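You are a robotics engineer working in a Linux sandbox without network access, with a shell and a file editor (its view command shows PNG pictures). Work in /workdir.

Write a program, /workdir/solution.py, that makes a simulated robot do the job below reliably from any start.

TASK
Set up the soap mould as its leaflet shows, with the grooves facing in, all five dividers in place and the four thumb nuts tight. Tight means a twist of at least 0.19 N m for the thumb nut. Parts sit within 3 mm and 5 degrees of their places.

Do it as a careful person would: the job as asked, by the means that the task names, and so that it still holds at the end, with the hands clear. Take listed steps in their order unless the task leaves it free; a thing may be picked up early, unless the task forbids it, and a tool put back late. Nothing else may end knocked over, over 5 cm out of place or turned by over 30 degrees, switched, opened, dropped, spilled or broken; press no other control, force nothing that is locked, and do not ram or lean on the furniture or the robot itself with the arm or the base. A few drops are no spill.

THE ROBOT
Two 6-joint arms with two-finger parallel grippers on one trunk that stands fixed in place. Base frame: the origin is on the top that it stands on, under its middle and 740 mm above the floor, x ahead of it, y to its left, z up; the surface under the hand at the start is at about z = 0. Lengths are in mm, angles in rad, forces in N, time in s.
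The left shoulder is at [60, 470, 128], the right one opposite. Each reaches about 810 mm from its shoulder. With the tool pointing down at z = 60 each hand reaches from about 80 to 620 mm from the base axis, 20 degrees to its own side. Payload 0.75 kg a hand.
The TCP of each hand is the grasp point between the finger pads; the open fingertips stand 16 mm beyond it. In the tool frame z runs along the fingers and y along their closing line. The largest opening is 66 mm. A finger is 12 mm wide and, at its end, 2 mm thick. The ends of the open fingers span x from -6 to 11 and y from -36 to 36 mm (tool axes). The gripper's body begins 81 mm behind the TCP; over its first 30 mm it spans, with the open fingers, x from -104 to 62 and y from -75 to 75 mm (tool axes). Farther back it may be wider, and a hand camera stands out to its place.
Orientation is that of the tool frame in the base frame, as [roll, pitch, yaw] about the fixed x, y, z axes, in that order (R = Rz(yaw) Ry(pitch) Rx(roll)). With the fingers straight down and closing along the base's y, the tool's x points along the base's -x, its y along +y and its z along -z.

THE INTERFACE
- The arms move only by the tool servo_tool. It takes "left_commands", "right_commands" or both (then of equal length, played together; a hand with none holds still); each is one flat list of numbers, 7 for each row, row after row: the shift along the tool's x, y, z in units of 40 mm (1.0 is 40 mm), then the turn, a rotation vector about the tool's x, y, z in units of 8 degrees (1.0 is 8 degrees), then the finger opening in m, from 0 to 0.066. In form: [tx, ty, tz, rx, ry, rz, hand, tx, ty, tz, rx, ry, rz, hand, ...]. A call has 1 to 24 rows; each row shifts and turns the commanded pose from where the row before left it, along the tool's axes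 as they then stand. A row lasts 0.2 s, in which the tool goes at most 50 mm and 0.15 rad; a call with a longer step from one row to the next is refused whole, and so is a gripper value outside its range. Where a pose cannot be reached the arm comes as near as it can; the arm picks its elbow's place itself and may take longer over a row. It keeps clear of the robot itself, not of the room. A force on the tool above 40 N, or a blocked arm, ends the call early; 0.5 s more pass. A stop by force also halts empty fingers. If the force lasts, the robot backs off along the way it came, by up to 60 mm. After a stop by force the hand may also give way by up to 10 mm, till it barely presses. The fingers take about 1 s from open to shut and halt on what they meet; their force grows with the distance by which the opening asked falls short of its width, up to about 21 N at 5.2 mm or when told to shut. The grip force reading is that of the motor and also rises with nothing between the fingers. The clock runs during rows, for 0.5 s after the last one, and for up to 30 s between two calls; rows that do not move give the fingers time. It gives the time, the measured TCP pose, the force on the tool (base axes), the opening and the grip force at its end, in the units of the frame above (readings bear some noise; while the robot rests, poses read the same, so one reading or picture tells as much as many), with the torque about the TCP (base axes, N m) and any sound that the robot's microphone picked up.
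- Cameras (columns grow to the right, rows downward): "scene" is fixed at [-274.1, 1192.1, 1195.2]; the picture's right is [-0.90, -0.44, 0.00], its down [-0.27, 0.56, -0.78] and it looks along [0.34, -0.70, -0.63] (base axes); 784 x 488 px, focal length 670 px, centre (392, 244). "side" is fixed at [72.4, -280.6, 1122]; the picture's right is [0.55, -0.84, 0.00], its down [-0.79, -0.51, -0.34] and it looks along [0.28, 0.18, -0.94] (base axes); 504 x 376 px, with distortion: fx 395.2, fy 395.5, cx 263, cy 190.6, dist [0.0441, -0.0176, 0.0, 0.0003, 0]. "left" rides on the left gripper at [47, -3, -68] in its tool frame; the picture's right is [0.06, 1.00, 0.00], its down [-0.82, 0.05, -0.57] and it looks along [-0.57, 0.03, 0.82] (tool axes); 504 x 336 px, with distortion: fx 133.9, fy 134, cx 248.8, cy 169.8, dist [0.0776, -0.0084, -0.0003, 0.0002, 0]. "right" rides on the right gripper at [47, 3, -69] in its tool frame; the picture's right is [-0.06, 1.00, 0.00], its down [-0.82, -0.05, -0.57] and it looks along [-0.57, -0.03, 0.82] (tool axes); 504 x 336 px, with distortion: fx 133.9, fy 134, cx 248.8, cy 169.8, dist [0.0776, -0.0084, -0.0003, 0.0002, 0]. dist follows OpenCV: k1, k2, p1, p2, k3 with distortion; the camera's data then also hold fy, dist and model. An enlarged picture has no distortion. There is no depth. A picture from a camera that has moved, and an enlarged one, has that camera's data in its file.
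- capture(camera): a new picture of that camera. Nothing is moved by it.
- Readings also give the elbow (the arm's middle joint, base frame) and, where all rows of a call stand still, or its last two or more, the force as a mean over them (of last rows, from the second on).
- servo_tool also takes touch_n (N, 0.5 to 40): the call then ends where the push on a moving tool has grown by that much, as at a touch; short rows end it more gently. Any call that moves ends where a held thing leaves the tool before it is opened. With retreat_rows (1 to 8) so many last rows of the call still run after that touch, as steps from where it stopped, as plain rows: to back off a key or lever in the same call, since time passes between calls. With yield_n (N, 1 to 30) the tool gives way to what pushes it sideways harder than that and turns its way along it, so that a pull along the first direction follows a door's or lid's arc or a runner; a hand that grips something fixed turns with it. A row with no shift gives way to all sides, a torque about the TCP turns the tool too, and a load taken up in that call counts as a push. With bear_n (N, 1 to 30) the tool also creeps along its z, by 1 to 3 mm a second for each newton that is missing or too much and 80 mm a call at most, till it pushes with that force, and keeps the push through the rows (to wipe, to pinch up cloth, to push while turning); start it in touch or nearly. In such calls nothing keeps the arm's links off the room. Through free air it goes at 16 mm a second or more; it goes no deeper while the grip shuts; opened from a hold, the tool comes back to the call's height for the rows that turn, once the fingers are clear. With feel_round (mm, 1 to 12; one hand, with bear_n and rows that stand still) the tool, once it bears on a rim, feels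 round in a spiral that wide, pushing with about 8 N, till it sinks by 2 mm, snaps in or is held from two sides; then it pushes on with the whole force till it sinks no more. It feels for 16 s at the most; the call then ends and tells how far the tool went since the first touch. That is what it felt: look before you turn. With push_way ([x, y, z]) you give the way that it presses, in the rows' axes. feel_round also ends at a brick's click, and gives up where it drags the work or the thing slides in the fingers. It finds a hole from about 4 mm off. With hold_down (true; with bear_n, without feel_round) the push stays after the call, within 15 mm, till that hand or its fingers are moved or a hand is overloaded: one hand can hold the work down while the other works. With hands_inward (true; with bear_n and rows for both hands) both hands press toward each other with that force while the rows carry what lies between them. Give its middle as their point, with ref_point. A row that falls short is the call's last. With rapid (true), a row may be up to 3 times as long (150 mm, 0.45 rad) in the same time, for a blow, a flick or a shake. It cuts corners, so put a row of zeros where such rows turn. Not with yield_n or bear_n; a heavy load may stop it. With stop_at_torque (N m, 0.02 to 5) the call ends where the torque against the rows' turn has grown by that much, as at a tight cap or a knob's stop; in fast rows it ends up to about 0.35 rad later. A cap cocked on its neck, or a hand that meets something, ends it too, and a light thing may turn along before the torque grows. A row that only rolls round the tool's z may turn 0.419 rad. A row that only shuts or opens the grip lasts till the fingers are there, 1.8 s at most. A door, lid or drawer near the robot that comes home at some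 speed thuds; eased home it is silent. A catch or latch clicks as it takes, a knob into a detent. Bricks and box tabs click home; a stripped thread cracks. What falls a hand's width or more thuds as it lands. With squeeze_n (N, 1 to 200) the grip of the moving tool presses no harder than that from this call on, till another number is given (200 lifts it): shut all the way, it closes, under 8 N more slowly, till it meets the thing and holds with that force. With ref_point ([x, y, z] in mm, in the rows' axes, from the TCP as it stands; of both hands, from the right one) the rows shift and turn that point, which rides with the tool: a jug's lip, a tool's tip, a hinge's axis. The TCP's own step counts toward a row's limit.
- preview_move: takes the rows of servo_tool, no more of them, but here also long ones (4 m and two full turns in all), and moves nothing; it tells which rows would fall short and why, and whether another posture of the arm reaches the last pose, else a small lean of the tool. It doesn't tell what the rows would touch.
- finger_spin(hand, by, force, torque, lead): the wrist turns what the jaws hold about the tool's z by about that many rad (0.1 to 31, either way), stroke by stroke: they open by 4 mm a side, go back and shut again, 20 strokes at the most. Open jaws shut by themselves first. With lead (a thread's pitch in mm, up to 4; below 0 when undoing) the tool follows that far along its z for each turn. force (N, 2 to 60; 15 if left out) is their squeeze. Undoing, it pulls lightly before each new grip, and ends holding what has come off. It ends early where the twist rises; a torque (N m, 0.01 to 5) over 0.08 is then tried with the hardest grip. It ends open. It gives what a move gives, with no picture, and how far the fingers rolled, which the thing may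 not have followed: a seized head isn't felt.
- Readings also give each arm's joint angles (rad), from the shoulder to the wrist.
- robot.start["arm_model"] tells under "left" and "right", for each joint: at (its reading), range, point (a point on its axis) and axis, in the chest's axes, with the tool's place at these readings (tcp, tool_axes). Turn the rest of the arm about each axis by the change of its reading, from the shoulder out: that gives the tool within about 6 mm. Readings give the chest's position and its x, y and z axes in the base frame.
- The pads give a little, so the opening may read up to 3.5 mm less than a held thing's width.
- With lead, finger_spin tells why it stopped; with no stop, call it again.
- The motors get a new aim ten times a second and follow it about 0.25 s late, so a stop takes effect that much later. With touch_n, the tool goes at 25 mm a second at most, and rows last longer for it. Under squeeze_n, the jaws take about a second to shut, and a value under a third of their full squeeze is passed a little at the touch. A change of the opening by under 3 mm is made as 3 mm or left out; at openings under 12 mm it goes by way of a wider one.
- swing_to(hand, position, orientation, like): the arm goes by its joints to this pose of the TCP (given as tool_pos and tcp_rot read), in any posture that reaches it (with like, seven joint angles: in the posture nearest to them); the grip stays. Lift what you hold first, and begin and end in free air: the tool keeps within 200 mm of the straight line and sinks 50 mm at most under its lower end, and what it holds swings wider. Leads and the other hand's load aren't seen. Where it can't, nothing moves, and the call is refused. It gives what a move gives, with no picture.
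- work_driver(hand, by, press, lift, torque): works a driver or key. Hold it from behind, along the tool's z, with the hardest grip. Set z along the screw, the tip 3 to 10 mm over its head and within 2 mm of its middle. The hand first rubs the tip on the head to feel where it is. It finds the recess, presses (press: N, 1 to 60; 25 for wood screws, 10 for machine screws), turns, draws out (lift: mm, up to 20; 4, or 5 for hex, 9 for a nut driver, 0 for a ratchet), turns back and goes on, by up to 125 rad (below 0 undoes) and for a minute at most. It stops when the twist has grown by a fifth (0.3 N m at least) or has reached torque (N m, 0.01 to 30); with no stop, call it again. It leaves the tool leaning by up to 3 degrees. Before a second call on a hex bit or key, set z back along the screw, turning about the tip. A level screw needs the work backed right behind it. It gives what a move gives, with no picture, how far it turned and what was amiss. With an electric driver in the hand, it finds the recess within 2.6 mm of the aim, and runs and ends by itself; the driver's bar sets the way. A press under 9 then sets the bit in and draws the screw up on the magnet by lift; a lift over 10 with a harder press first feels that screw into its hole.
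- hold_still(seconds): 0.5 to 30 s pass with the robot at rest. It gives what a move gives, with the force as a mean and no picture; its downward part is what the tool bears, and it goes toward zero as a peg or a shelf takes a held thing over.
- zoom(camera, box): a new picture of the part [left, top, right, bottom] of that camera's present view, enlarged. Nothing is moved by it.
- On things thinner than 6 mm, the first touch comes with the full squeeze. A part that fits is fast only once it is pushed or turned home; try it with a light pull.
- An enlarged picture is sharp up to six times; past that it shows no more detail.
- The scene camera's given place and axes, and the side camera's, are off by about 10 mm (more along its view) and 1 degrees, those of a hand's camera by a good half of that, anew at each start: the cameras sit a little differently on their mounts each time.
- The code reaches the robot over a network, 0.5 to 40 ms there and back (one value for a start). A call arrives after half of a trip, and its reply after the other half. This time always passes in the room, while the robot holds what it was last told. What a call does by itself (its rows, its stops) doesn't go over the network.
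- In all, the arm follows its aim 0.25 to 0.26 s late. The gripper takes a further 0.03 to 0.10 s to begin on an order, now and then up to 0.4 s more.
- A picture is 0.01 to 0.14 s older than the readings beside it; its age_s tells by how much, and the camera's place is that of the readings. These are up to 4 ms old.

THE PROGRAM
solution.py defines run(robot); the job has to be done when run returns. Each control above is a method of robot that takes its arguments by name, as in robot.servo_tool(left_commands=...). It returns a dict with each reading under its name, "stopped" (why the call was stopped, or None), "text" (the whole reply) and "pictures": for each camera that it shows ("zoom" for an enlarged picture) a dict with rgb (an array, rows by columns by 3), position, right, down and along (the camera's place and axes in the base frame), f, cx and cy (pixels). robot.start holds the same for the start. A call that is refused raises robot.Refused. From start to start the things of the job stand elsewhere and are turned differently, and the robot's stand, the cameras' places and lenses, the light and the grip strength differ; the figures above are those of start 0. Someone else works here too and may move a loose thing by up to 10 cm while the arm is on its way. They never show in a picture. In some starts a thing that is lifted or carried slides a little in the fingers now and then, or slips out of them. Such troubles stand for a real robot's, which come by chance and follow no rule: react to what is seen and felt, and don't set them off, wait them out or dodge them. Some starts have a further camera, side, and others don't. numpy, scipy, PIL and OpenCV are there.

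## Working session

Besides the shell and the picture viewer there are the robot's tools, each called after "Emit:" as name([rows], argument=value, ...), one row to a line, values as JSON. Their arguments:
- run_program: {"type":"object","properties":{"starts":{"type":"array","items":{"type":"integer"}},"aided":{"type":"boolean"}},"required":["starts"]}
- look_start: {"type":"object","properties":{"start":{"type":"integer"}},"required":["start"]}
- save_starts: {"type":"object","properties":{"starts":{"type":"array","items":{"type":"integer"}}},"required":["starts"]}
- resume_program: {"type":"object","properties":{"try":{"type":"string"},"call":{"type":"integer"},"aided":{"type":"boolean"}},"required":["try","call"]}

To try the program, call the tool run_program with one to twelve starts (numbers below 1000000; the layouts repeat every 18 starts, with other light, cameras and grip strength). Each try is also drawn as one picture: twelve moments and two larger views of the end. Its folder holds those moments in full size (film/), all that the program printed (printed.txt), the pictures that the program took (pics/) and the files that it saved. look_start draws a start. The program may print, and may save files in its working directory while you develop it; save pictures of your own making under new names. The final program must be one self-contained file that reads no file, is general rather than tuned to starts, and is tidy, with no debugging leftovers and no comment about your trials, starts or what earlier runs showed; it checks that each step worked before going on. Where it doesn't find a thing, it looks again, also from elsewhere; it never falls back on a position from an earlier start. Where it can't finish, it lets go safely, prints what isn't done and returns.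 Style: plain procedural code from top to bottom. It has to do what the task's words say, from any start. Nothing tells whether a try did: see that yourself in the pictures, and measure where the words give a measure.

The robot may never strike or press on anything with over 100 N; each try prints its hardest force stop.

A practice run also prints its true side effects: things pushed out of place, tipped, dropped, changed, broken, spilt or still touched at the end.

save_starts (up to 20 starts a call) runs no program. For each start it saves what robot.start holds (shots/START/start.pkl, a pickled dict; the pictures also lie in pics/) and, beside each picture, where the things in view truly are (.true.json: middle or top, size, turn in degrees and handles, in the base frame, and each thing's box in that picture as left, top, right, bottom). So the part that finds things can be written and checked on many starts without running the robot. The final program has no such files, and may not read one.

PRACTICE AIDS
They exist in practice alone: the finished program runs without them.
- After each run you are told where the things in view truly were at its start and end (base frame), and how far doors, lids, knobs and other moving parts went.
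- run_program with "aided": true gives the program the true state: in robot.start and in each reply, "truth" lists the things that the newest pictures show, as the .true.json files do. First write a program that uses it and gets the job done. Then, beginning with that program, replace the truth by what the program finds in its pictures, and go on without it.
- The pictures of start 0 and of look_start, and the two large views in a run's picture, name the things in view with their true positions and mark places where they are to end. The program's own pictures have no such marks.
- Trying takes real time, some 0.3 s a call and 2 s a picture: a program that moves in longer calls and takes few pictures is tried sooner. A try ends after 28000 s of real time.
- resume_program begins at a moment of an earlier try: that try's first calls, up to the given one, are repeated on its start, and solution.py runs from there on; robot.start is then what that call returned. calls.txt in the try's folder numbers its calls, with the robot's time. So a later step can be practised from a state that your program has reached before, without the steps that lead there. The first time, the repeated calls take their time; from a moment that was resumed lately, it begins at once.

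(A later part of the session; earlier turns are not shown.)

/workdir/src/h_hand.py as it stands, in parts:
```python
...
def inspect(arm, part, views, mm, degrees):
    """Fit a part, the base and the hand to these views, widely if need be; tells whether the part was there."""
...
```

```bash
cd /workdir; n=$(grep -n -m1 "LOST long divider" runs/028_start48/log.txt | cut -d: -f1); sed -n "$((n-32)),$((n+110))p" runs/028_start48/log.txt | grep -v -E "^\[[0-9]+ c[0-9]+\] hand|travel|  move " | cut -c1-200
```

```text
CHECKPOINT short wall call 357 t 463.1 real 981 cpu 56
PLAN long divider [ 147.24 -300.21   26.55] 0.2 r[x-14 l0]>goal(-23,-0,43 y90 t0)
[62 c367] inspect long divider:0.48/516 mat:0.54/333 base:0.36/174 long wall:0.14/16 short wall:0.15/68 right d[ 0.1 -0.4 -0.7  0.4 -0.1 -0.1] part d[-0.7 -0.6 -0.2 -0.1  0.  -0. ]
      turns [0.53]
[63 c370] inspect long divider:0.49/246 mat:0.48/94 base:0.04/52 long wall:0.00/47 long wall:0.11/21 short wall:0.02/38 short wall:0.00/49 right d[ 0.1 -0.1 -0.9 -0.2 -0.   0. ] part d[-0.3  0.4  1.1 
   at grip [-0.6 -0.2 -1.7  0.4 -0.2 -0.1] truth [ 147. -300.   26.] y-90 t0 est-truth [ 0.4 -1.1  1.5] y90.0 t1.0
   closed 2.6 33.0
CHECKPOINT long divider call 375 t 492.7 real 1028 cpu 57
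[64 c379] inspect long divider:0.58/516 mat:0.56/269 base:0.18/61 long wall:0.06/61 short wall:0.00/41 right d[ 0.3 -0.1 -1.2 -0.1  0.1 -0.1] part d[ 0.1 -0.3 -1.1 -0.7 -0.2 -0.2]
CARRY long divider 0.1 r[x-14 l1]>goal(-23,-1,43 y90 t0)
[65 c384] inspect long divider:0.57/489 mat:0.41/400 base:0.50/251 right d[-0.  -1.6  0.4 -0.7  0.1  0.1] part d[-4.3 -0.2 -3.5 -0.6  0.3  0. ]
[66 c390] inspect long divider:0.58/497 mat:0.38/401 base:0.49/267 right d[-0.1 -0.5  0.2 -0.2 -0.   0.1] part d[-0.  -0.  -0.  -0.1 -0.1 -0. ]
   line up 0.42 0.87 truth [-25.   4. 101.] y-90 t1 est-truth [ 2.  -4.2 -4. ] y89.8 t0.3
      lower 44 [ 0.2  0.  -2.7] [4.6, 9.1, 4.3]
[67 c396] inspect long divider:0.56/497 mat:0.45/324 base:0.50/284 right d[-0.4 -0.3  0.1 -0.2  0.1  0.1] part d[ 0.1 -0.   0.7 -0.1 -1.5 -0.1]
   ledge 50 50 1.2 [ 0.8 -4.9]
      lower -2 [ 1.6  2.3 20.1] [-2.9, -5.1, 21.0]
[68 c404] inspect long divider:0.49/486 mat:0.45/315 base:0.50/323 right d[ 0.1 -0.5  0.2 -0.3  0.  -0.1] part d[-0.6  0.6  1.5  0.7 -1.2 -0.4]
   left 1.9 24.7 truth [-23.   8.  68.] y-90 t13 est-truth [ 0.6 -6.9 -5.6] y89.6 t2.7
[69 c409] inspect long divider:0.45/533 mat:0.40/394 base:0.47/322 right d[-0.2 -0.5 -0.2 -0.3 -0.1  0. ] part d[-0.3  0.1  0.3 -0.3 -1.2  0. ]
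   left 1.7 27.4 truth [-23.   8.  68.] y-90 t13 est-truth [ 0.5 -7.2 -5.3] y89.6 t3.9
   LOST long divider
  in mould long divider 0 [np.float64(0.08), np.float64(0.07)] [3.8 1.1 2. ]
  in mould long divider 1 [np.float64(0.0), np.float64(0.01)] [ 1.5 -0.1 52.6]
      turns [0.46]
  find long divider 0 0 [-14. -19.  43.] 0.4 0.39 306
  COMPARE long divider 0.39 truth [-23.   8.  68.] y-90 t13 est-truth [  9.2 -26.5 -24.6] y82.5 t0.8
  missing []
CHECKPOINT long divider call 451 t 572.2 real 1205 cpu 66
PLAN long divider [-13.76 -18.54  43.37] 0.2 l[x14 l0]>goal(-23,0,43 y90 t0)
[78 c457] inspect long divider:0.03/484 mat:0.46/274 base:0.44/277 left d[-0.4 -0.6  0.6 -0.1 -0.3 -0.1] part d[-0.4  5.  -0.1  0.5  0.1 -1.2]
[79 c457] inspectP long divider:0.58/368 mat:0.46/274 base:0.44/277 left d[-0.4 -0.5  0.6 -0.1 -0.3 -0.1] part d[-4.6 10.3 17.2  6.3 -9.4  8.6]
      turns [0.67]
   CHANGED 20.581778317851768 0.249291407850521 truth [-23.   8.  68.] y-90 t13 est-truth [ -1.4 -29.5  -7.3] y90.6 t11.0
CHECKPOINT long divider call 458 t 582.5 real 1219 cpu 68
PLAN long divider [ 205.57 -300.52   26.17] 0.2 r[x-14 l0]>goal(23,-0,43 y90 t0)
[80 c466] inspect long divider:0.50/508 mat:0.67/383 base:0.16/18 right d[ 0.4  0.7  0.  -0.   0.  -0. ] part d[-0.2 -0.5  0.4  0.2 -0.1  0. ]
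      turns [0.56]
[81 c469] inspect long divider:0.54/237 mat:0.67/102 right d[ 0.2 -0.   0.  -0.   0.  -0. ] part d[ 0.2  0.3 -0.   0.1  0.1 -0.1]
   at grip [ 0.3 -0.2 -0.8  0.1  0.1  0. ] truth [ 205. -300.   26.] y-90 t0 est-truth [ 0.8 -0.5  0.5] y90.0 t0.8
   closed 2.6 33.3
CHECKPOINT long divider call 474 t 606.0 real 1257 cpu 68
[82 c478] inspect long divider:0.60/505 mat:0.62/223 base:0.28/12 right d[ 0.3  0.  -0.4 -0.1  0.  -0.1] part d[-0.9 -0.2 -0.  -0.3 -0.2 -0.1]
CARRY long divider 0.1 r[x-13 l0]>goal(23,-0,43 y90 t0)
[83 c483] inspect long divider:0.60/497 mat:0.52/291 base:0.47/200 right d[ 0.3 -0.5  0.8 -0.7 -0.4  0.1] part d[ 0.6  0.   0.8  0.2 -0.3 -0. ]
[84 c489] inspect long divider:0.60/495 mat:0.52/299 base:0.47/225 right d[ 0.2 -0.3  0.2 -0.4 -0.1  0. ] part d[-0.1  0.1  0.   0.2  0.  -0. ]
   line up 1.08 -1.29 truth [23. -1. 95.] y-90 t1 est-truth [ 0.4 -0.1 -0.3] y89.8 t0.4
      lower 44 [-0.6  0.2 -1.4] [2.2, 3.2, 3.2]
[85 c495] inspect long divider:0.59/486 mat:0.50/304 base:0.48/241 right d[ 0.2 -0.3  0.  -0.2 -0.1 -0. ] part d[-0.  -0.  -0.2 -0.3  0.   0.2]
   ledge 50 50 1.2 [ 1.2 -7.4]
      lower -2 [0.9 0.7 2.2] [-0.1, 1.5, 6.6]
[86 c503] inspect long divider:0.57/456 mat:0.48/298 base:0.47/308 right d[ 0.4 -0.4  0.5 -0.5 -0.2  0. ] part d[ 0.3 -0.  -0.4 -0.8  0.5 -0.2]
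   left 1.6 0.1 truth [23.  1. 43.] y-90 t0 est-truth [ 0.8 -0.2 -0.5] y89.6 t0.7
CHECKPOINT long divider call 504 t 636.2 real 1355 cpu 71
PLAN long divider [-24.45 -21.54  60.7 ] 0.2 r[x-14 l0]>goal(-23,-0,43 y90 t0)
[87 c511] inspect long divider:0.46/503 mat:0.41/334 base:0.42/353 right d[-0.6 -0.7  1.2 -0.3 -0.2 -0.1] part d[-0.9 -0.8  2.  -2.3 -2.3 -0.4]
      turns [0.56]
[88 c514] inspect long divider:0.68/240 mat:0.37/28 base:0.02/3 right d[-0.2 -0.2  0.6 -0.3  0.1  0.1] part d[-0.1  0.3 -0.4 -0.4 -0.1 -0.1]
   at grip [-0.2  0.7 -0.9  0.  -0.3 -0.1] truth [-23.   8.  68.] y-90 t13 est-truth [ -0.7 -30.8  -6. ] y89.8 t11.9
   closed 2.6 32.7
CHECKPOINT long divider call 519 t 656.4 real 1391 cpu 73
[89 c523] inspect long divider:0.46/514 mat:0.42/328 base:0.48/227 right d[-0.4 -0.8  0.8 -0.4 -0.  -0. ] part d[-0.4 -0.4 -2.9 -1.  -2.  -0.2]
CARRY long divider 0.1 r[x-13 l2]>goal(-23,0,43 y90 t0)
[90 c528] inspect long divider:0.46/497 mat:0.39/413 base:0.46/227 right d[-0.4 -0.9  0.5 -0.6 -0.  -0.1] part d[ 0.1  0.  -1.6 -0.1 -0.1  0.1]
[91 c534] inspect long divider:0.51/502 mat:0.37/396 base:0.47/270 right d[-0.1 -0.2  0.2 -0.2 -0.1  0. ] part d[-1.4 -0.1  0.4 -0.2 -0.2  0. ]
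   line up 1.2 -0.72 truth [-25.  32.  99.] y-90 t1 est-truth [  1.4 -32.9  -3.5] y89.9 t0.3
      lower 44 [ 0.9 -0.7 -1.9] [-1.1, -2.0, 2.2]
[92 c540] inspect long divider:0.53/508 mat:0.44/330 base:0.47/283 right d[-0.1 -0.3 -0.  -0.1  0.1 -0.1] part d[-1.4  0.   1.1 -0.  -2.4  0.1]
   ledge 50 50 1.2 [ 2.3 -2.3]
      lower 53 [-0.1 -1.6  1.6] [0.0, 0.5, -2.9]
      lower 44 [-1.3  0.3 -4.3] [-0.1, -0.6, 1.9]
[93 c547] inspect long divider:0.55/507 mat:0.43/345 base:0.48/288 right d[-0.3 -0.4  0.2 -0.3  0.  -0. ] part d[-2.  -0.1  1.  -0.1 -3.9 -0.4]
   ledge 50 50 2 [ 1.9 -2.2]
      lower 53 [-1.  -1.3 -4.2] [-8.0, -16.4, -4.7]
      lower 44 [ 1.7 -1.  -3.7] [-0.2, 0.3, 3.4]
[94 c553] inspect long divider:0.54/498 mat:0.44/348 base:0.47/284 right d[-0.1 -0.2  0.  -0.3 -0.  -0. ] part d[-0.4  0.   0.4  0.1 -3.8  0.1]
   ledge 50 50 2.8 [ 2.3 -2.4]
      lower 53 [-0.2 -1.  -3.5] [-9.2, -20.6, -5.2]
      lower 44 [ 0.7 -0.9 -0.8] [-3.0, -6.2, -4.3]
[95 c559] inspect long divider:0.59/472 mat:0.37/414 base:0.46/280 right d[-0.1 -0.5  0.1 -0.3 -0.1 -0. ] part d[-3.8 -0.1 -0.3 -0.2 -2.2 -0.1]
   ledge 50 50 2 [ 5.  -2.7]
      lower -2 [ 0.8  1.5 16.4] [2.9, 9.2, 20.3]
[96 c567] inspect long divider:0.46/481 mat:0.43/332 base:0.48/328 right d[-0.  -0.3 -0.3 -0.3 -0.  -0. ] part d[-0.5  0.5  0.3  0.9 -1.2 -0.2]
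   left 1.1 19.2 truth [-24.  46.  74.] y-90 t16 est-truth [  0.8 -45.  -16.6] y89.7 t2.3
[97 c572] inspect long divider:0.42/495 mat:0.40/413 base:0.47/326 right d[-0.2 -0.4 -0.2 -0.3 -0.   0.1] part d[-1.3  0.3  0.1  0.1 -0.9 -0. ]
   left 1.0 21.1 truth [23.  1. 43.] y-90 t0 est-truth [-46.4  -1.4  14.5] y89.7 t3.3
   LOST long divider
```

```bash
cd /workdir; n=$(grep -n -m1 "LOST long divider" runs/028_start48/log.txt | cut -d: -f1); sed -n "$((n+111)),$((n+190))p" runs/028_start48/log.txt | grep -v -E "^\[[0-9]+ c[0-9]+\] hand|travel|  move " | cut -c1-200 | head -36
```

```text
  gone nut [267.77 286.72   6.67] 0.15630780330463587
  in mould long divider 0 [np.float64(0.09), np.float64(0.04)] [-2.7 -0.7  4.3]
      nut turns [(144, 0.29, 7), (129, 0.25, 5)]
  find nut 0 0 [271. 286.   7.] 0.18 0.29 43
      nut turns [(1, 0.43, 51), (53, 0.32, 26)]
  find nut 0 0 [210. 437.  19.] 0.11 0.43 167
      turns [0.43]
  find long divider 0 1 [-24.  45.  73.] 0.36 0.36 892
      nut turns [(129, 0.28, 7), (142, 0.27, 6)]
  find nut 0 1 [273. 284.   5.] 0.18 0.28 43
  missing ['nut']
CHECKPOINT long divider call 613 t 778.3 real 1675 cpu 104
PLAN long divider [-23.8   45.07  73.38] 0.2 r[x-14 l0]>goal(-23,-0,43 y90 t0)
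[106 c619] inspect long divider:0.61/497 mat:0.45/337 base:0.43/370 right d[-0.  -0.1  0.8 -0.4 -0.3 -0.2] part d[ 0.1 -0.4 -0.6 -0.1 -0.   0.1]
      turns [0.68]
[107 c622] inspect long divider:0.69/246 mat:0.37/36 right d[-0.1 -0.2  0.1 -0.2  0.1  0. ] part d[ 0.4 -0.1  0.2  0.  -0.  -0.1]
   at grip [-0.3  0.5  0.3 -0.2  0.1  0.1] truth [-24.  46.  74.] y-90 t16 est-truth [ 0.6 -0.3 -0.9] y90.0 t16.6
   closed 2.6 33.7
CHECKPOINT long divider call 627 t 795.0 real 1707 cpu 105
[108 c631] inspect long divider:0.48/511 mat:0.39/396 base:0.45/304 right d[-0.3  0.1  1.  -0.2 -0.  -0.1] part d[-1.6  0.1  1.1  0.2  0.2 -0.1]
CARRY long divider 0.1 r[x-13 l0]>goal(-24,-0,43 y90 t0)
[109 c636] inspect long divider:0.51/500 mat:0.42/405 base:0.41/240 right d[ 0.3 -0.1 -0.2 -0.3 -0.1 -0.1] part d[ 0.7 -0.1 -0.6 -0.3  0.   0. ]
[110 c642] inspect long divider:0.51/506 mat:0.39/396 base:0.44/263 right d[-0.  -0.2  0.2 -0.  -0.  -0.1] part d[ 0.2 -0.1 -0.2 -0.2 -0.2  0. ]
   line up 0.73 -0.54 truth [-24.   0.  97.] y-90 t1 est-truth [ 0.5 -1.  -1. ] y90.0 t0.2
      lower 44 [ 0.3 -0.8 -1.9] [-1.7, -2.6, 0.4]
[111 c648] inspect long divider:0.54/494 mat:0.45/323 base:0.46/282 right d[ 0.1 -0.1  0.  -0.1 -0.1 -0.1] part d[-0.   0.  -0.2  0.1  0.5  0.1]
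   ledge 50 50 1.2 [ 1.1 -6.3]
      lower -2 [-0.4  1.1  1.6] [-0.1, -2.4, 5.3]
[112 c656] inspect long divider:0.60/483 mat:0.44/306 base:0.48/335 right d[-0.  -0.1 -0.  -0.3 -0.  -0.1] part d[ 0.3 -0.1 -0.3 -0.4 -0.2  0.1]
   left 1.5 -0.2 truth [-24.   1.  43.] y-90 t0 est-truth [ 0.1  0.2 -0.9] y90.1 t0.6
CHECKPOINT long divider call 657 t 823.1 real 1806 cpu 109
PLAN short divider [  -3.07 -290.6    25.87] 0.0 r[x0 l0]>goal(-1,-54,43 y-0 t0)
[113 c663] inspect short divider:0.68/532 mat:0.49/286 base:0.42/110 long wall:0.14/63 right d[-0.   0.  -0.   0.  -0.  -0.1] part d[ 0.1 -0.2  0.5 -1.2 -0.3  0.1]
      turns [0.75]
[114 c666] inspect short divider:0.76/210 mat:0.50/72 base:0.46/112 right d[ 0.2 -0.1 -0.1 -0.  -0.  -0. ] part d[-0.2  0.1  0.1 -0.   0.2 -0.1]
   at grip [-0.8  0.7 -1.1 -0.   0.1 -0.2] truth [  -3. -290.   26.] y0 t0 est-truth [-0.2 -0.7  0.5] y-0.1 t0.9
```

View /workdir/runs/028_start48/o/066.jpg

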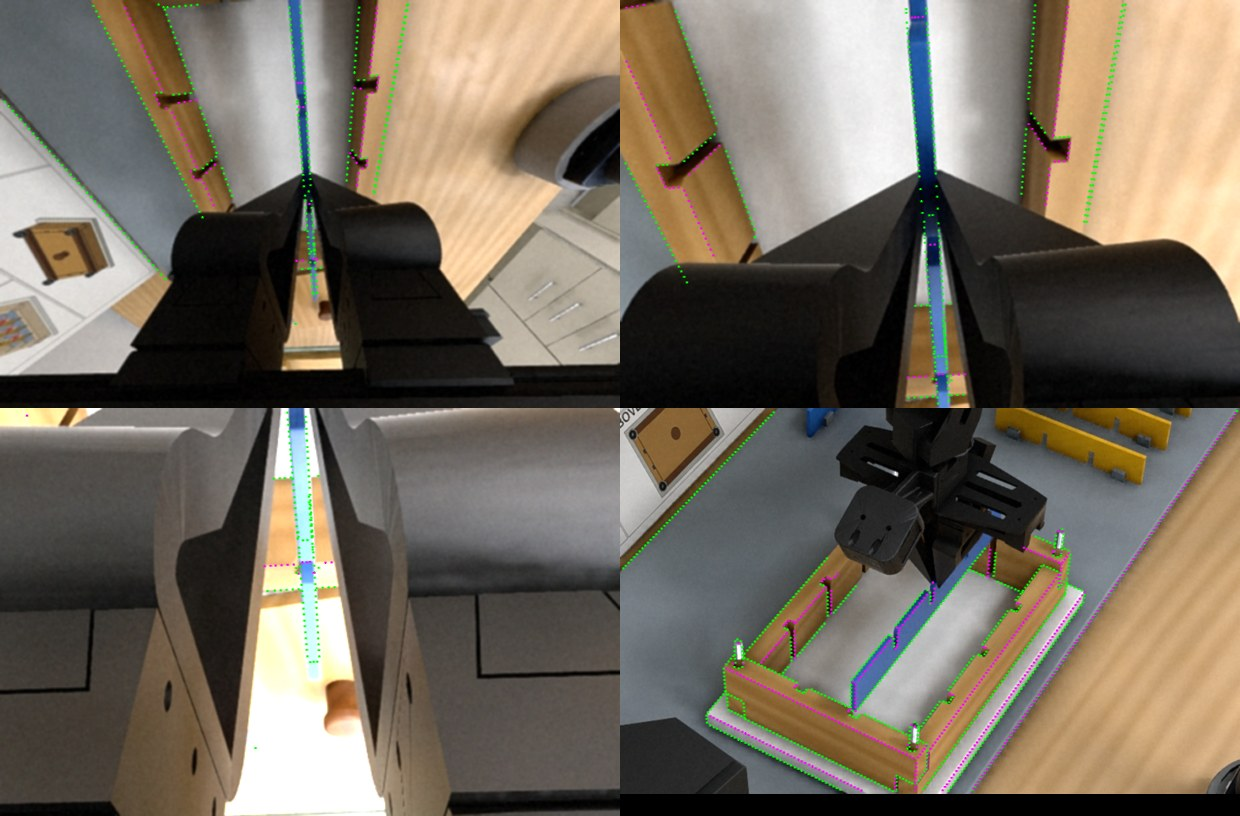

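View /workdir/runs/028_start48/o/091.jpg

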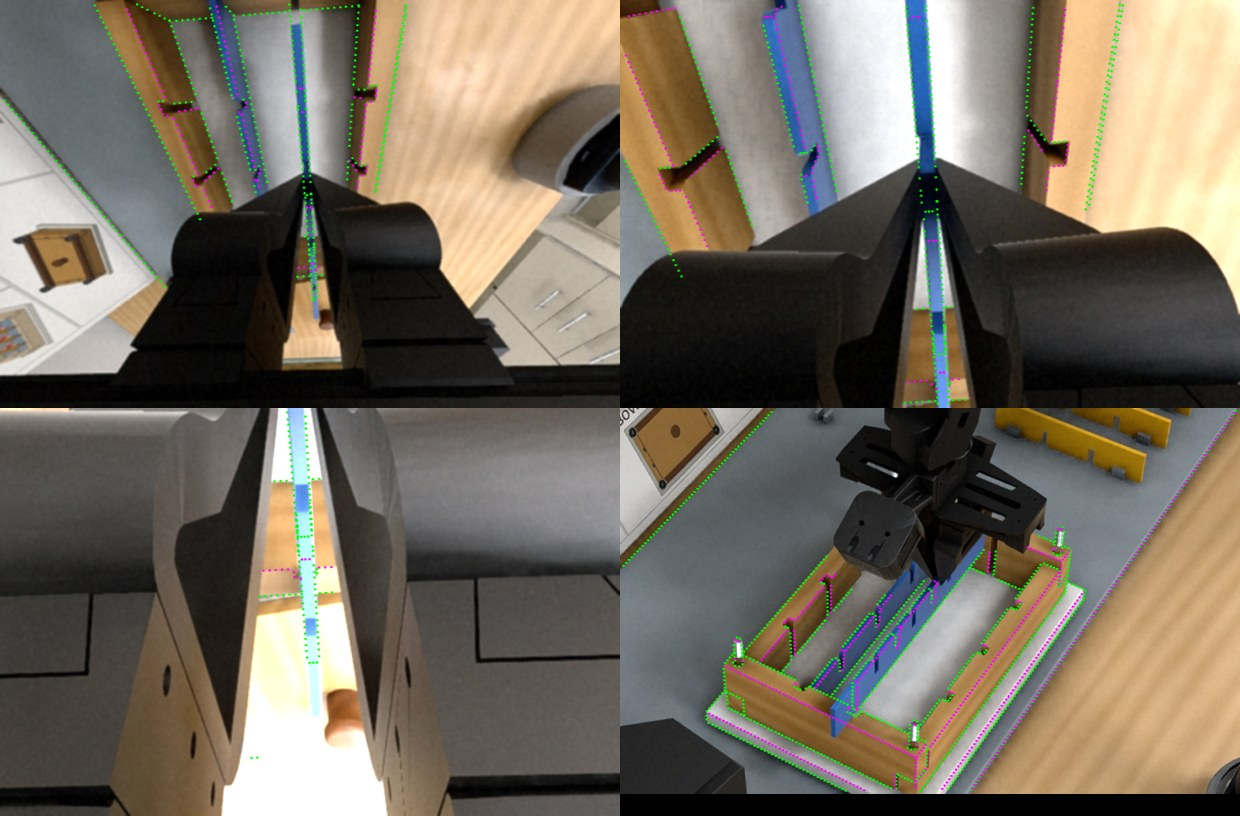

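```bash
cd /workdir; cat > v/lu.py <<'EOF'
import sys,glob,re,numpy as np
for run in sys.argv[1:]:
    R={}
    for f in sorted(glob.glob(f'/workdir/runs/{run}_start*/log.txt')):
        kind=None
        for l in open(f):
            m=re.match(r'(?:PLAN|CARRY) ([a-z ]+?) [\[\d]',l)
            if m: kind=m.group(1)
            m=re.search(r'line up .*est-truth \[(.*?)\]',l)
            if m: R.setdefault(kind,[]).append((np.array(m.group(1).split(),float),f.split('start')[1].split('/')[0]))
    print(run)
    for k,v in R.items():
        E=np.array([e for e,_ in v]);print(' ',k,len(E),'med',np.median(E,0),'mad',np.median(abs(E-np.median(E,0)),0).round(1),'big',[(s,e.tolist()) for e,s in v if abs(e).max()>2.9])
EOF
python v/lu.py 026 028
```

```text
026
  long wall 26 med [ 0.1  -0.6  -0.35] mad [0.3 0.2 0.3] big []
  short wall 33 med [-0.2 -0.5 -0.5] mad [0.3 0.3 0.3] big []
  long divider 31 med [ 0.2 -0.9 -0.8] mad [0.4 0.5 0.5] big [('37', [0.8, -2.3, -3.5]), ('38', [0.5, -1.0, -3.1])]
  short divider 55 med [-0.1  0.  -0.3] mad [0.3 0.5 0.4] big []
  lid 14 med [-0.6   0.25 -0.4 ] mad [0.4 0.4 1.2] big []
  bar 36 med [ 0.05 -0.35  0.  ] mad [0.4 0.4 0.3] big []
  nut 71 med [0.4 0.2 0.3] mad [0.3 0.6 0.8] big [('36', [0.5, -0.7, 3.0]), ('36', [0.5, 0.6, 4.1]), ('38', [-1.6, 1.1, 3.2]), ('46', [0.8, -2.0, 4.0]), ('52', [1.3, -0.9, 3.0]), ('52', [0.3, -1.0, 3.7])]
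028
  long wall 29 med [-0.3 -0.5  0.1] mad [0.4 0.4 0.4] big []
  short wall 33 med [-0.2 -0.8 -0.5] mad [0.5 0.6 0.4] big []
  long divider 30 med [ 0.35 -0.85 -0.65] mad [0.4 0.5 0.4] big [('48', [2.0, -4.2, -4.0]), ('48', [1.4, -32.9, -3.5])]
  short divider 45 med [-0.2 -0.3 -0.2] mad [0.3 0.5 0.4] big []
  lid 17 med [-0.3 -0.6 -0.3] mad [0.4 0.5 0.5] big []
  bar 35 med [-0.3 -1.9 -0.1] mad [0.3 1.2 0.3] big [('44', [-0.2, -3.1, 0.2]), ('45', [-0.1, -3.6, -0.1]), ('45', [-0.4, -4.4, 0.1]), ('45', [-0.6, -5.7, 4.3]), ('47', [-0.3, -3.0, 0.0]), ('47', [-0.4, -3.7, 0.6]), ('51', [-0.5, -3.2, -0.3]), ('53', [0.2, -4.5, -1.0]), ('53', [0.9, -6.3, -0.3]), ('53', [0.1, -6.0, -0.2])]
  nut 73 med [ 0.3 -0.3  0.4] mad [0.6 0.5 0.8] big [('39', [1.8, -0.3, 3.1]), ('40', [1.8, -0.6, 3.0]), ('40', [0.3, 0.2, 3.1]), ('45', [0.6, -0.3, 3.2]), ('51', [0.0, -1.5, 3.7])]
```

```bash
cd /workdir; grep -n -B5 -A14 -E "STOPPED stopped in row . \(.* hand\): the held|MISSED" runs/028_start53/log.txt | grep -v -E "\] hand " | cut -c1-190
```

```text
293-[67 c388] inspect long divider:0.46/323 mat:0.39/72 base:0.11/7 right d[-0.1 -0.   0.1  0.  -0.1  0.1] part d[-0.2  0.4 -0.1  0.6 -0.  -0.1]
294-      move [ 0.4 -0.5 -0.3] 0.46 
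295-      move [-0.1  0.6 -0.2] 0.33 
296-   at grip [-0.6  0.1  0.2 -0.3 -0.1 -0. ] truth [ 147. -300.   26.] y-90 t0 est-truth [ 0.5 -1.2 -0.1] y89.9 t0.7
297-   closed 2.9 20.2
298:   STOPPED stopped in row 7 (right hand): the held thing left the tool; the commanded pose is now the measured one [-0.1, -1.1, -0.8] [ 146.12 -311.96   82.76]
299-      move [-0.9 -0.3 -8.8] 0.48 
300-CHECKPOINT long divider call 393 t 502.4 real 1168 cpu 60
301-   LOST long divider
302-      travel [-0.8 -0.7  3.6] 1.0 
303-      travel [  0.7  -0.8 -10.7] 1.25 
305-      move [ 1.8  2.1 -0.1] 0.46 
307-      move [-1.2 -0.3  3.9] 0.86 
309-      move [-1.7  0.3  0.1] 0.76 
311-      travel [ 0.3 -1.6  4.1] 1.27 
312-      travel [ -1.6  -1.4 -13.5] 1.6 
--
483-   closed 29.2 20.3
484-      move [-1.7  1.5 -2.1] 0.53 
485-CHECKPOINT lid call 682 t 818.4 real 2025 cpu 93
486-[114 c686] inspect lid:0.41/481 mat:0.43/162 base:0.46/80 left d[-0.2  0.5  0.1 -0.1  0.  -0. ] part d[-0.   0.1  0.   0.   0.  -0. ]
487-CARRY lid 1.2 l[x0 l24]>goal(-1,-1,82 y-90 t0)
488:   STOPPED stopped in row 4 (left hand): the held thing left the tool; the commanded pose is now the measured one [0.7, -2.6, 1.6] [-107.09  323.89  145.92]
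489:      travel [-100.7  319.1    9.4] 91.92 MISSED
490-CHECKPOINT lid call 688 t 822.1 real 2032 cpu 94
491-   LOST lid
492-      travel [-1.8  0.8  6.9] 1.88 
493-      travel [-0.1 -1.7 -8.1] 1.44 
495-      move [0.8 4.8 1.3] 0.36 
497-      move [0.4 2.4 4.2] 0.7 
499-      move [-1.   2.1 -1.8] 0.26 
501-      travel [-1.2 -3.2  2.4] 0.94 
502-      move [ -1.6   1.4 -10.4] 1.64 
--
702-   nut 4.0 in hand [ 1.3 -0.1 15.2] truth [-75. 114.  99.] y-178 t0 est-truth [-0.7 -1.7  1.9] y-0.1 t0.4
703-[178 c1038] inspect mat:0.42/128 base:0.43/69 long wall:0.18/4 short wall:0.06/140 left d[ 0.1 -0.1  0.3 -0.1 -0.   0.1] part d[ 0.4  0.3 -0.8 -0.2  0.1  0. ]
704-   nut 3.3 in hand [ 0.5  0.7 15.2] truth [-75. 114.  98.] y-125 t0 est-truth [-0.6 -1.9  2.2] y-0.1 t0.2
705-[179 c1044] inspect mat:0.41/130 base:0.44/69 short wall:0.05/134 left d[-0.2 -0.1  0.1 -0.2 -0.1  0. ] part d[ 0.5  0.5 -0.8 -0.4  0.2  0. ]
706-   nut 2.4 in hand [ 0.8  0.6 15.8] truth [-75. 114.  97.] y-72 t0 est-truth [-0.5 -1.8  2.3] y-0.0 t0.4
707:   STOPPED stopped in row 9 (left hand): the held thing left the tool; the commanded pose is now the measured one [-0.4, 1.6, -1.0] [-85.09 118.82 116.34]
708-[180 c1049] inspect mat:0.40/155 base:0.47/164 lid:0.20/125 left d[ 2.   1.1  0.2 -0.1  0.1  0. ] part d[ 0.1 -0.2 -1.7  0.2  0.2 -0. ]
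709-      move [ 0.7 -0.2 -2.4] 0.51 
710-   nut 0.7 in hand [ 3.5  0.2 12.7] truth [-73. 108.  97.] y-102 t0 est-truth [-1.4  2.1  0.6] y0.1 t0.3
711-   TWIST 0.238 [0.14 0.11 0.1  0.14] [0.14 0.12 0.2  0.22 0.26 0.24] [-72.7  105.82 109.62]
712-      move [-0.3  0.2 -1.4] 0.11 
713-[181 c1069] inspect mat:0.41/372 base:0.51/649 lid:0.15/336 left d[ 0.9  1.7 -0.4  0.5  0.2  0. ] part d[ 0.8  0.1  1.2 -0.   0.1  0. ]
714-CHECKPOINT nut call 1070 t 1301.8 real 3247 cpu 141
715-PLAN nut [217.04 385.43  19.55] 1.5 l[x-1 l0]>goal(76,110,97 y150 t3)
716-      travel [ 1.7 -0.2  2. ] 0.69 
717-[182 c1077] inspect nut:0.37/348 mat:0.48/521 left d[ 0.2 -0.   0.2  0.1 -0.  -0. ] part d[-0.  -0.3  0.1  0.2 -0.4 -0. ]
718-      move [ 0.1 -0.9  0.5] 0.3 
719-[183 c1080] inspect nut:0.39/119 mat:0.59/158 left d[-0.  -0.  -0.1  0.1  0.  -0.1] part d[-0.   0.1 -0.2  0.  -0.  -0. ]
720-      move [ 0.2 -0.5 -0.4] 0.25 
721-      move [-1.2 -1.3  0.8] 0.54 
```

```bash
cd /workdir; n=$(grep -n -m1 "^PLAN bar" runs/028_start53/log.txt | cut -d: -f1); sed -n "$((n-1)),$((n+100))p" runs/028_start53/log.txt | grep -v -E "^\[[0-9]+ c[0-9]+\] hand|travel|  move " | sed -E 's/(mat|base|lid|long wall|short wall):[0-9.]+\/[0-9]+ //g' | cut -c1-170 | head -62
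```

```text
CHECKPOINT lid call 780 t 921.9 real 2222 cpu 106
PLAN bar [161.98 295.53  16.85] 0.5 l[x0 l24]>goal(-75,-1,83 y90 t0)
[131 c787] inspect bar:0.68/426 left d[ 1.  -0.4 -0.5  0.1 -0.2 -0.1] part d[-1.4 -0.4 -0.6 -1.3 -0.1  0.1]
      turns [0.74]
[132 c790] inspect bar:0.67/222 left d[ 0.3 -0.3 -0.   0.  -0.  -0. ] part d[-0.5  0.3 -0.8 -0.   0.4  0.1]
   at grip [-1.4  0.9 -0.8  0.1 -0.1  0.5] truth [162. 295.  16.] y-90 t0 est-truth [ 0.1 -1.3 -0.6] y90.2 t2.8
   closed 15.1 20.3
CHECKPOINT bar call 795 t 940.1 real 2258 cpu 107
[133 c799] inspect bar:0.63/422 left d[ 0.7  0.  -0.3  0.  -0.2 -0. ] part d[-0.5 -0.2  0.6 -0.8 -0.3  0.4]
CARRY bar 0.3 l[x-0 l24]>goal(-75,-1,83 y90 t0)
[134 c804] inspect bar:0.38/307 left d[ 1.  -0.5 -0.7  0.1 -0.  -0. ] part d[-1.3  0.1 -0.1  0.2 -0.1 -0.1]
[135 c810] inspect bar:0.39/309 left d[ 0.2  0.2  0.1  0.   0.1 -0. ] part d[-1.5  0.  -0.   0.  -0.1 -0.1]
   line up 1.44 -0.15 truth [-76.   2. 113.] y-90 t1 est-truth [ 0.2 -4.5 -1. ] y89.9 t0.3
[136 c817] inspect bar:0.38/308 left d[-0.3  0.9  0.3  0.1  0.  -0.2] part d[-0.5  0.  -0.1  0.4 -0.   0. ]
   line up 1.54 2.22 truth [-76.   4. 115.] y-90 t1 est-truth [ 0.9 -6.3 -0.3] y90.0 t0.5
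[137 c824] inspect bar:0.40/309 left d[ 0.1 -0.8 -0.9 -0.   0.1 -0.4] part d[-0.3  0.   0.  -0.  -0.  -0. ]
   line up 1.06 3.48 truth [-76.   4. 116.] y-91 t1 est-truth [ 0.1 -6.  -0.2] y89.9 t0.3
      lower 29 [ 0.7  0.6 -1.3] [-2.2, 5.7, 0.3]
      lower 20 [ 1.4 -2.7  4.4] [-2.3, 2.6, 2.2]
[138 c831] inspect bar:0.42/304 left d[ 0.8 -0.3 -0.5  0.2 -0.   0.2] part d[-0.8  0.  -0.1 -0.3 -1.1 -0.3]
   ledge 26 26 1.2 [ 2.8 -0.8]
      lower 29 [-0.5 -0.4 -1.5] [-1.4, 2.6, -6.0]
      lower 20 [ 0.1 -3.8  2.2] [0.6, -6.7, 3.0]
[139 c838] inspect bar:0.44/302 left d[ 0.4 -0.2 -0.2  0.1 -0.1  0.2] part d[ 0.5  0.1 -0.5 -0.4 -0.9 -0.3]
   ledge 26 26 2 [ 3. -4.]
      lower -2 [-0.9 -3.4  2.5] [1.0, -6.4, 3.1]
[140 c845] inspect bar:0.72/314 left d[-0.1  0.5 -0.3  0.3  0.  -0. ] part d[ 1.2 -0.5 -1.7 -1.5 -0.4 -0.2]
   left 2.2 -1.1 truth [-76.   1.  83.] y-90 t0 est-truth [ 0.2 -4.7 -1.4] y89.9 t1.5
CHECKPOINT bar call 846 t 985.8 real 2415 cpu 114
PLAN bar [112.02 295.45  16.56] 1.4 l[x0 l40]>goal(74,-2,83 y90 t0)
[141 c853] inspect bar:0.66/472 left d[ 1.2  0.6 -0.3  0.1  0.   0.1] part d[-0.6 -0.   0.3  0.9 -0.  -0.1]
      turns [0.78]
[142 c856] inspect bar:0.68/273 left d[-0.3  0.1  0.   0.   0.1 -0. ] part d[-0.5  0.  -1.   0.   0.3  0.1]
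   at grip [ 0.2 -0.8 -0.5  0.3 -0.1 -0.3] truth [112. 295.  16.] y-90 t0 est-truth [ 0.1 -0.6 -0.2] y90.1 t2.0
   closed 15.1 19.8
CHECKPOINT bar call 861 t 1007.4 real 2453 cpu 115
[143 c865] inspect bar:0.76/412 left d[ 0.3  0.  -0.2 -0.1  0.   0. ] part d[-0.  -0.   0.   0.2 -0.  -0.2]
CARRY bar 1.1 l[x-1 l40]>goal(75,-1,83 y90 t0)
[144 c870] inspect bar:0.69/426 left d[-0.3  1.1  0.2  0.3  0.1  0.3] part d[ 1.4 -0.1  0.4 -0.5  0.6  0. ]
[145 c876] inspect bar:0.66/426 left d[0.1 0.3 0.5 0.2 0.1 0.1] part d[ 0.3 -0.  -0.  -0.6  0.1  0. ]
   line up 0.67 -0.52 truth [ 76.  -2. 113.] y-90 t1 est-truth [-1.3  0.6 -0.7] y89.8 t0.9
      lower 20 [ 0.9  1.9 -3. ] [-1.4, 1.7, 0.1]
[146 c882] inspect bar:0.66/426 left d[ 0.2  0.5  0.3  0.1 -0.1  0.1] part d[ 0.2 -0.   0.3 -0.3  0.8  0. ]
   ledge 26 26 1.2 [ 2.1 -7.5]
      lower -2 [0.6 1.8 8.1] [-0.9, 5.2, 9.4]
[147 c889] inspect bar:0.49/420 left d[ 0.1  1.1  0.2  0.3 -0.1  0.2] part d[-0.5  0.5 -3.9 -0.2  0.2  0.2]
   left 1.4 3.9 truth [76. -1. 83.] y-90 t0 est-truth [-1.5  0.   2.1] y90.0 t0.8
CHECKPOINT bar call 890 t 1034.3 real 2536 cpu 119
      nut turns [(0, 0.4, 109), (179, 0.21, 53)]
[151 c901] examine nut:0.40/388
   EXAMINED 3 truth [217. 385.  18.] y-90 t0 est-truth [0.  0.4 1.5] y0.0 t0.2
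CHECKPOINT nut call 902 t 1054.9 real 2566 cpu 121
      nut turns [(0, 0.39, 102), (179, 0.19, 41)]
[155 c911] examine nut:0.39/386
   EXAMINED 3 truth [238. 430.  18.] y85 t0 est-truth [0.3 0.3 1.5] y1.3 t0.2
CHECKPOINT nut call 912 t 1069.8 real 2588 cpu 124
      nut turns [(0, 0.46, 131), (179, 0.26, 75)]
[159 c921] examine nut:0.46/383
   EXAMINED 3 truth [209. 151.  18.] y10 t0 est-truth [-0.  -0.7  0.7] y0.0 t0.3
CHECKPOINT nut call 922 t 1087.6 real 2615 cpu 126
```

View /workdir/runs/028_start53/o/136.jpg

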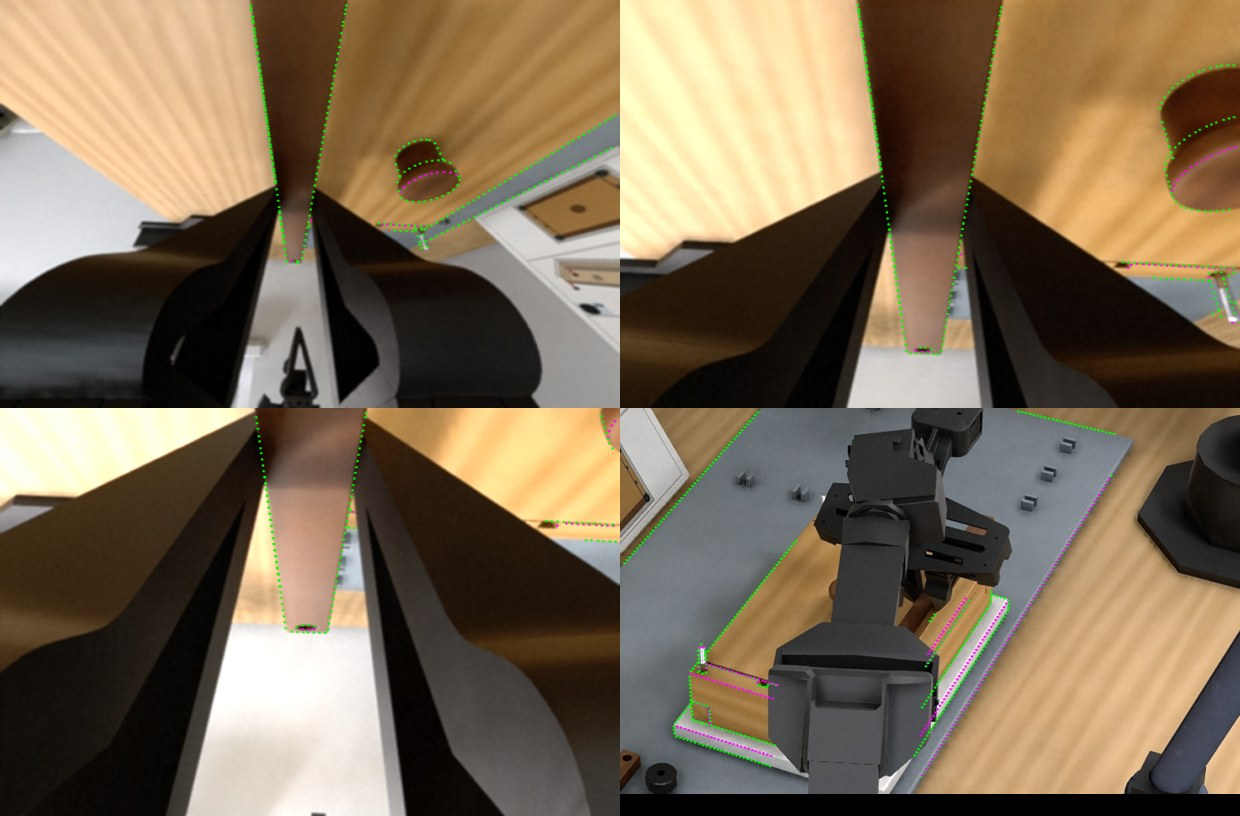

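```bash
cd /workdir; cat > v/held.py <<'EOF'
import sys,glob,re,numpy as np
np.set_printoptions(precision=2,suppress=True,linewidth=170)
R={}
for run in sys.argv[1:]:
    for f in sorted(glob.glob(f'/workdir/runs/{run}_start*/log.txt')):
        kind=None;held=False;phase=''
        L=open(f).read().split('\n')
        for i,l in enumerate(L):
            m=re.match(r'(?:PLAN|CARRY) ([a-z ]+?) [\[\d]',l)
            if m: kind=m.group(1)
            if l.startswith('PLAN') or 'LOST' in l or re.match(r' +lower (-2|-1.5|4) ',l): held=False
            if l.startswith('   closed'): held=True;phase='lift'
            if l.startswith('CARRY'): phase='carry'
            if re.match(r' +lower ',l): phase='ledge'
            m=re.match(r'\[(\d+) c\d+\] inspect(\w*) .*part d\[(.*?)\]',l)
            if m and held: R.setdefault((kind,phase),[]).append((np.array(m.group(3).split(),float),f.split('runs/')[1].split('/')[0]+':'+m.group(1)+m.group(2)))
for k,v in sorted(R.items()):
    E=np.array([e for e,_ in v]);print(k,len(E),'rms',np.sqrt((E**2).mean(0)),'p90',np.percentile(abs(E),90,axis=0)[[0,2,4]])
    if k[0] not in('nut','lid'):
        for e,s in v:
            if abs(e[0])>2.2 or (abs(e[2])>2.8): print('       ',s,e)
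EOF
python v/held.py 023 026
```

```text
('bar', 'carry') 103 rms [0.43 0.13 0.5  0.82 0.24 0.06] p90 [0.68 0.68 0.3 ]
('bar', 'ledge') 36 rms [0.79 0.15 0.82 0.89 0.43 0.15] p90 [0.9  1.45 0.7 ]
        023_start32:118 [ 2.4 -0.1 -2.   0.2 -0.3  0.2]
        026_start37:117 [ 2.3  0.4 -2.1  2.2 -0.7 -0.1]
('bar', 'lift') 38 rms [0.45 0.17 0.87 1.41 0.22 0.22] p90 [0.7 1.4 0.4]
('lid', 'carry') 37 rms [0.17 0.12 0.13 0.12 0.18 0.08] p90 [0.24 0.2  0.1 ]
('lid', 'lift') 19 rms [0.23 0.13 0.27 0.18 0.21 0.1 ] p90 [0.3  0.42 0.32]
('long divider', 'carry') 99 rms [0.8  0.14 0.89 0.6  0.42 0.04] p90 [1.4 1.6 0.4]
        023_start29:67 [ 1.   0.2 -3.1  0.6 -3.3 -0. ]
        023_start32:62 [-3.5 -0.  -1.2 -0.3  0.1  0. ]
        023_start34:57 [-2.6  0.  -1.3 -0.3 -0.4  0.1]
        023_start35:73 [ 0.9 -0.8  3.4 -4.3  0.  -0. ]
('long divider', 'ledge') 59 rms [0.63 0.1  0.78 0.32 2.12 0.16] p90 [1.1  0.96 3.52]
        023_start28:78 [ 1.3 -0.2 -3.3 -0.4  4.9  0.3]
('long divider', 'lift') 36 rms [0.81 0.22 1.38 0.58 0.22 0.14] p90 [1.4 1.9 0.3]
        026_start38:74 [-0.9 -0.4 -5.3 -1.4  0.4 -0.2]
('long wall', 'carry') 97 rms [0.27 0.14 0.47 0.41 0.36 0.06] p90 [0.34 0.5  0.2 ]
        023_start29:30 [ 0.6  0.3 -3.7  0.8 -3.3 -0.2]
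('long wall', 'ledge') 36 rms [0.34 0.08 0.27 0.24 0.18 0.13] p90 [0.3 0.2 0.3]
('long wall', 'lift') 41 rms [0.48 0.18 0.47 0.6  0.21 0.18] p90 [0.9 0.8 0.3]
('nut', 'carry') 320 rms [0.41 0.35 0.83 1.9  2.31 0.07] p90 [0.5  0.91 1.81]
('nut', 'ledge') 95 rms [0.2  0.12 0.16 0.44 0.54 0.  ] p90 [0.3  0.2  0.86]
('nut', 'lift') 126 rms [0.42 0.27 1.07 0.7  1.26 0.  ] p90 [0.6 1.5 2. ]
('short divider', 'carry') 152 rms [0.55 0.27 0.95 1.02 0.28 0.05] p90 [0.89 1.39 0.5 ]
        023_start35:99P [ 2.6 -1.4  5.4 -6.4  0.5  0. ]
        023_start35:100 [-2.2  1.9 -3.9  6.7  0.2 -0.2]
        023_start35:101P [-2.3  2.  -4.1  6.9  0.2 -0.2]
        026_start42:92 [-0.2 -0.  -3.  -0.1 -0.1 -0. ]
('short divider', 'ledge') 174 rms [0.59 0.08 0.5  0.29 0.98 0.11] p90 [1.  0.8 0.7]
        026_start49:96 [ 2.4  0.  -1.5  0.3  0.2  0.1]
('short divider', 'lift') 54 rms [0.56 0.24 1.16 0.75 0.21 0.17] p90 [0.97 1.67 0.3 ]
        026_start50:96 [ 1.2 -0.1 -3.9 -0.4  0.5 -0.2]
('short wall', 'carry') 118 rms [0.22 0.26 0.21 0.5  0.11 0.2 ] p90 [0.3 0.4 0.2]
('short wall', 'ledge') 149 rms [0.37 0.11 0.2  0.29 1.46 0.13] p90 [0.8  0.3  3.22]
('short wall', 'lift') 50 rms [0.39 0.39 0.57 0.87 0.33 0.3 ] p90 [0.71 0.92 0.61]
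```

```bash
cd /workdir; cat > v/seat.py <<'EOF'
import sys,glob,re,numpy as np
R={}
for run in sys.argv[1:]:
    for f in sorted(glob.glob(f'/workdir/runs/{run}_start*/log.txt')):
        kind=None
        L=open(f).read().split('\n')
        for i,l in enumerate(L):
            m=re.match(r'(?:PLAN|CARRY) ([a-z ]+?) [\[\d]',l)
            if m: kind=m.group(1)
            m=re.match(r' +lower (-2|4) \[(.*?)\] \[(.*?)\]',l)
            if m:
                z=float(m.group(2).split()[2]);nxt=[x for x in L[i+1:i+14] if x.startswith('   left') or x.startswith('   nut ')]
                R.setdefault(kind,[]).append((z,f.split('runs/')[1].split('/')[0],m.group(3),nxt[0][:60] if nxt else ''))
for k,v in R.items():
    z=np.array([e[0] for e in v]);print(k,len(z),np.percentile(z,[5,50,90,97]).round(1))
    for e in sorted(v)[::-1][:5]: print('     ',e)
EOF
python v/seat.py 021 023 026 028
```

```text
long wall 72 [1.  2.1 2.7 3.2]
      (3.6, '023_start32', '-3.2, 3.0, 1.1', '   left 1.0 0.8 truth [75.  1. 47.] y90 t0 est-truth [ 0.4 -')
      (3.3, '026_start52', '0.4, 2.7, 2.4', '   left 0.8 0.0 truth [-75.  -1.  47.] y-90 t0 est-truth [-0')
      (3.3, '023_start28', '0.8, -0.6, 3.7', '   left 0.9 -0.1 truth [-76.   1.  47.] y-90 t0 est-truth [ ')
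      (2.9, '023_start27', '0.9, 0.3, 6.7', '   left 0.8 1.3 truth [75.  1. 47.] y90 t0 est-truth [ 0.2 -')
      (2.8, '028_start48', '-2.9, 2.5, 4.5', '   left 0.5 0.6 truth [75. -1. 47.] y90 t0 est-truth [-0.1  ')
short wall 72 [1.2 2.  2.3 2.6]
      (3.4, '028_start43', '-1.2, -2.4, 0.6', '   left 0.8 0.5 truth [ -1. 114.  52.] y-180 t0 est-truth [-')
      (2.6, '023_start27', '1.6, 1.9, 9.8', '   left 0.9 0.8 truth [  1. 115.  52.] y180 t0 est-truth [-0')
      (2.6, '021_start21', '0.3, 0.8, 8.2', '   left 1.4 0.6 truth [ -3. 100.  52.] y-179 t0 est-truth [-')
      (2.6, '021_start19', '2.4, -1.8, 10.3', '   left 1.0 0.4 truth [ -1. 114.  52.] y180 t0 est-truth [-0')
      (2.5, '021_start21', '-1.5, -2.3, 5.9', '   left 0.9 0.6 truth [   0. -127.   52.] y1 t0 est-truth [-')
long divider 82 [ 0.9  2.2  3.5 29.5]
      (34.2, '021_start18', '-3.3, -4.0, -1.6', '   left 2.1 32.3 truth [-22.   2.  75.] y-90 t0 est-truth [ ')
      (33.5, '021_start18', '-2.6, -4.2, -0.8', '   left 2.0 32.3 truth [-24.   1.  75.] y-90 t1 est-truth [-')
      (30.7, '021_start26', '-4.2, -7.8, 30.6', '   left 3.0 31.8 truth [-24.   5.  75.] y-89 t0 est-truth [-')
      (28.0, '021_start26', '-2.4, -2.6, 27.8', '   left 0.8 32.0 truth [-24.   5.  75.] y-89 t0 est-truth [-')
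      (27.9, '021_start26', '-1.8, -3.0, 25.7', '   left 1.7 31.7 truth [-24.   5.  75.] y-89 t0 est-truth [-')
short divider 108 [1.4 2.3 2.9 3.2]
      (5.6, '028_start51', '-2.4, -3.3, 9.4', '   left 1.9 1.8 truth [ -1. -54.  43.] y180 t0 est-truth [-0')
      (3.7, '023_start35', '-0.9, -0.7, 12.9', '   left 0.9 1.9 truth [  1. -54.  43.] y0 t2 est-truth [-0.8')
      (3.2, '023_start32', '2.7, 3.2, 10.3', '   left 0.9 1.2 truth [  0. -53.  43.] y0 t1 est-truth [-0.4')
      (3.2, '021_start21', '1.7, 3.7, 10.5', '   left 1.2 1.1 truth [ -1. -14.  43.] y0 t1 est-truth [-2. ')
      (3.1, '028_start47', '-2.1, -2.4, 5.2', '   left 0.4 1.3 truth [ -1. -54.  43.] y0 t0 est-truth [-0.3')
lid 73 [-2.1  1.2  2.1  3.5]
      (4.0, '023_start35', '1.1, -4.2, 0.8', '   left 0.7 -1.1 truth [-1.  0. 83.] y90 t0 est-truth [ 0.4 ')
      (3.8, '021_start22', '1.4, -4.4, -0.3', '   left 0.7 -0.5 truth [-1.  0. 83.] y-89 t0 est-truth [ 0. ')
      (3.7, '026_start36', '-2.3, 5.5, -2.7', '   left 0.9 -0.5 truth [ 0.  0. 83.] y90 t0 est-truth [-0.5 ')
      (2.5, '021_start18', '0.9, -2.4, -0.7', '   left 1.1 -1.8 truth [ 0.  0. 83.] y90 t0 est-truth [-0.3 ')
      (2.4, '028_start44', '4.7, -8.4, -3.3', '   left 0.3 -0.9 truth [ 0.  2. 83.] y90 t0 est-truth [-0.2 ')
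bar 73 [0.4 2.  3.6 7.6]
      (13.5, '021_start21', '-3.6, -6.4, 16.3', '   left 0.9 9.8 truth [-76. -14.  95.] y91 t0 est-truth [-1.')
      (11.5, '021_start21', '-1.5, 3.0, 11.2', '   left 1.5 11.9 truth [-76. -14.  95.] y90 t0 est-truth [-2')
      (8.1, '028_start53', '-0.9, 5.2, 9.4', '   left 1.4 3.9 truth [76. -1. 83.] y-90 t0 est-truth [-1.5 ')
      (4.7, '028_start45', '-1.8, 3.1, 0.9', '   left 4.8 -0.8 truth [-75.   1.  83.] y-90 t0 est-truth [-')
      (4.2, '028_start43', '0.9, -3.2, 3.0', '   left 1.1 0.0 truth [75.  1. 83.] y-90 t0 est-truth [ 1.5 ')
nut 138 [1.2 2.  3.6 4.2]
      (9.6, '028_start45', '-2.2, 3.2, 2.4', '   nut 6.9 in hand [ 0.4  0.5 14.2] truth [ 76. 115. 103.] y')
      (6.2, '028_start47', '2.2, -4.1, -0.7', '   nut 7.6 in hand [-0.2  0.3 14.8] truth [ -76. -112.  103.')
      (5.1, '023_start35', '4.3, -5.2, -0.3', '   nut 7.3 in hand [ 0.4 -0.1 16. ] truth [ 75. 114. 103.] y')
      (4.3, '026_start38', '1.6, -0.7, 9.2', '   nut 5.9 in hand [ 0.9  0.1 15.2] truth [-75. 114. 103.] y')
      (4.2, '028_start40', '2.2, -1.4, 8.9', '   nut 8.3 in hand [ 1.2 -0.1 13.3] truth [-75. 114. 103.] y')
```

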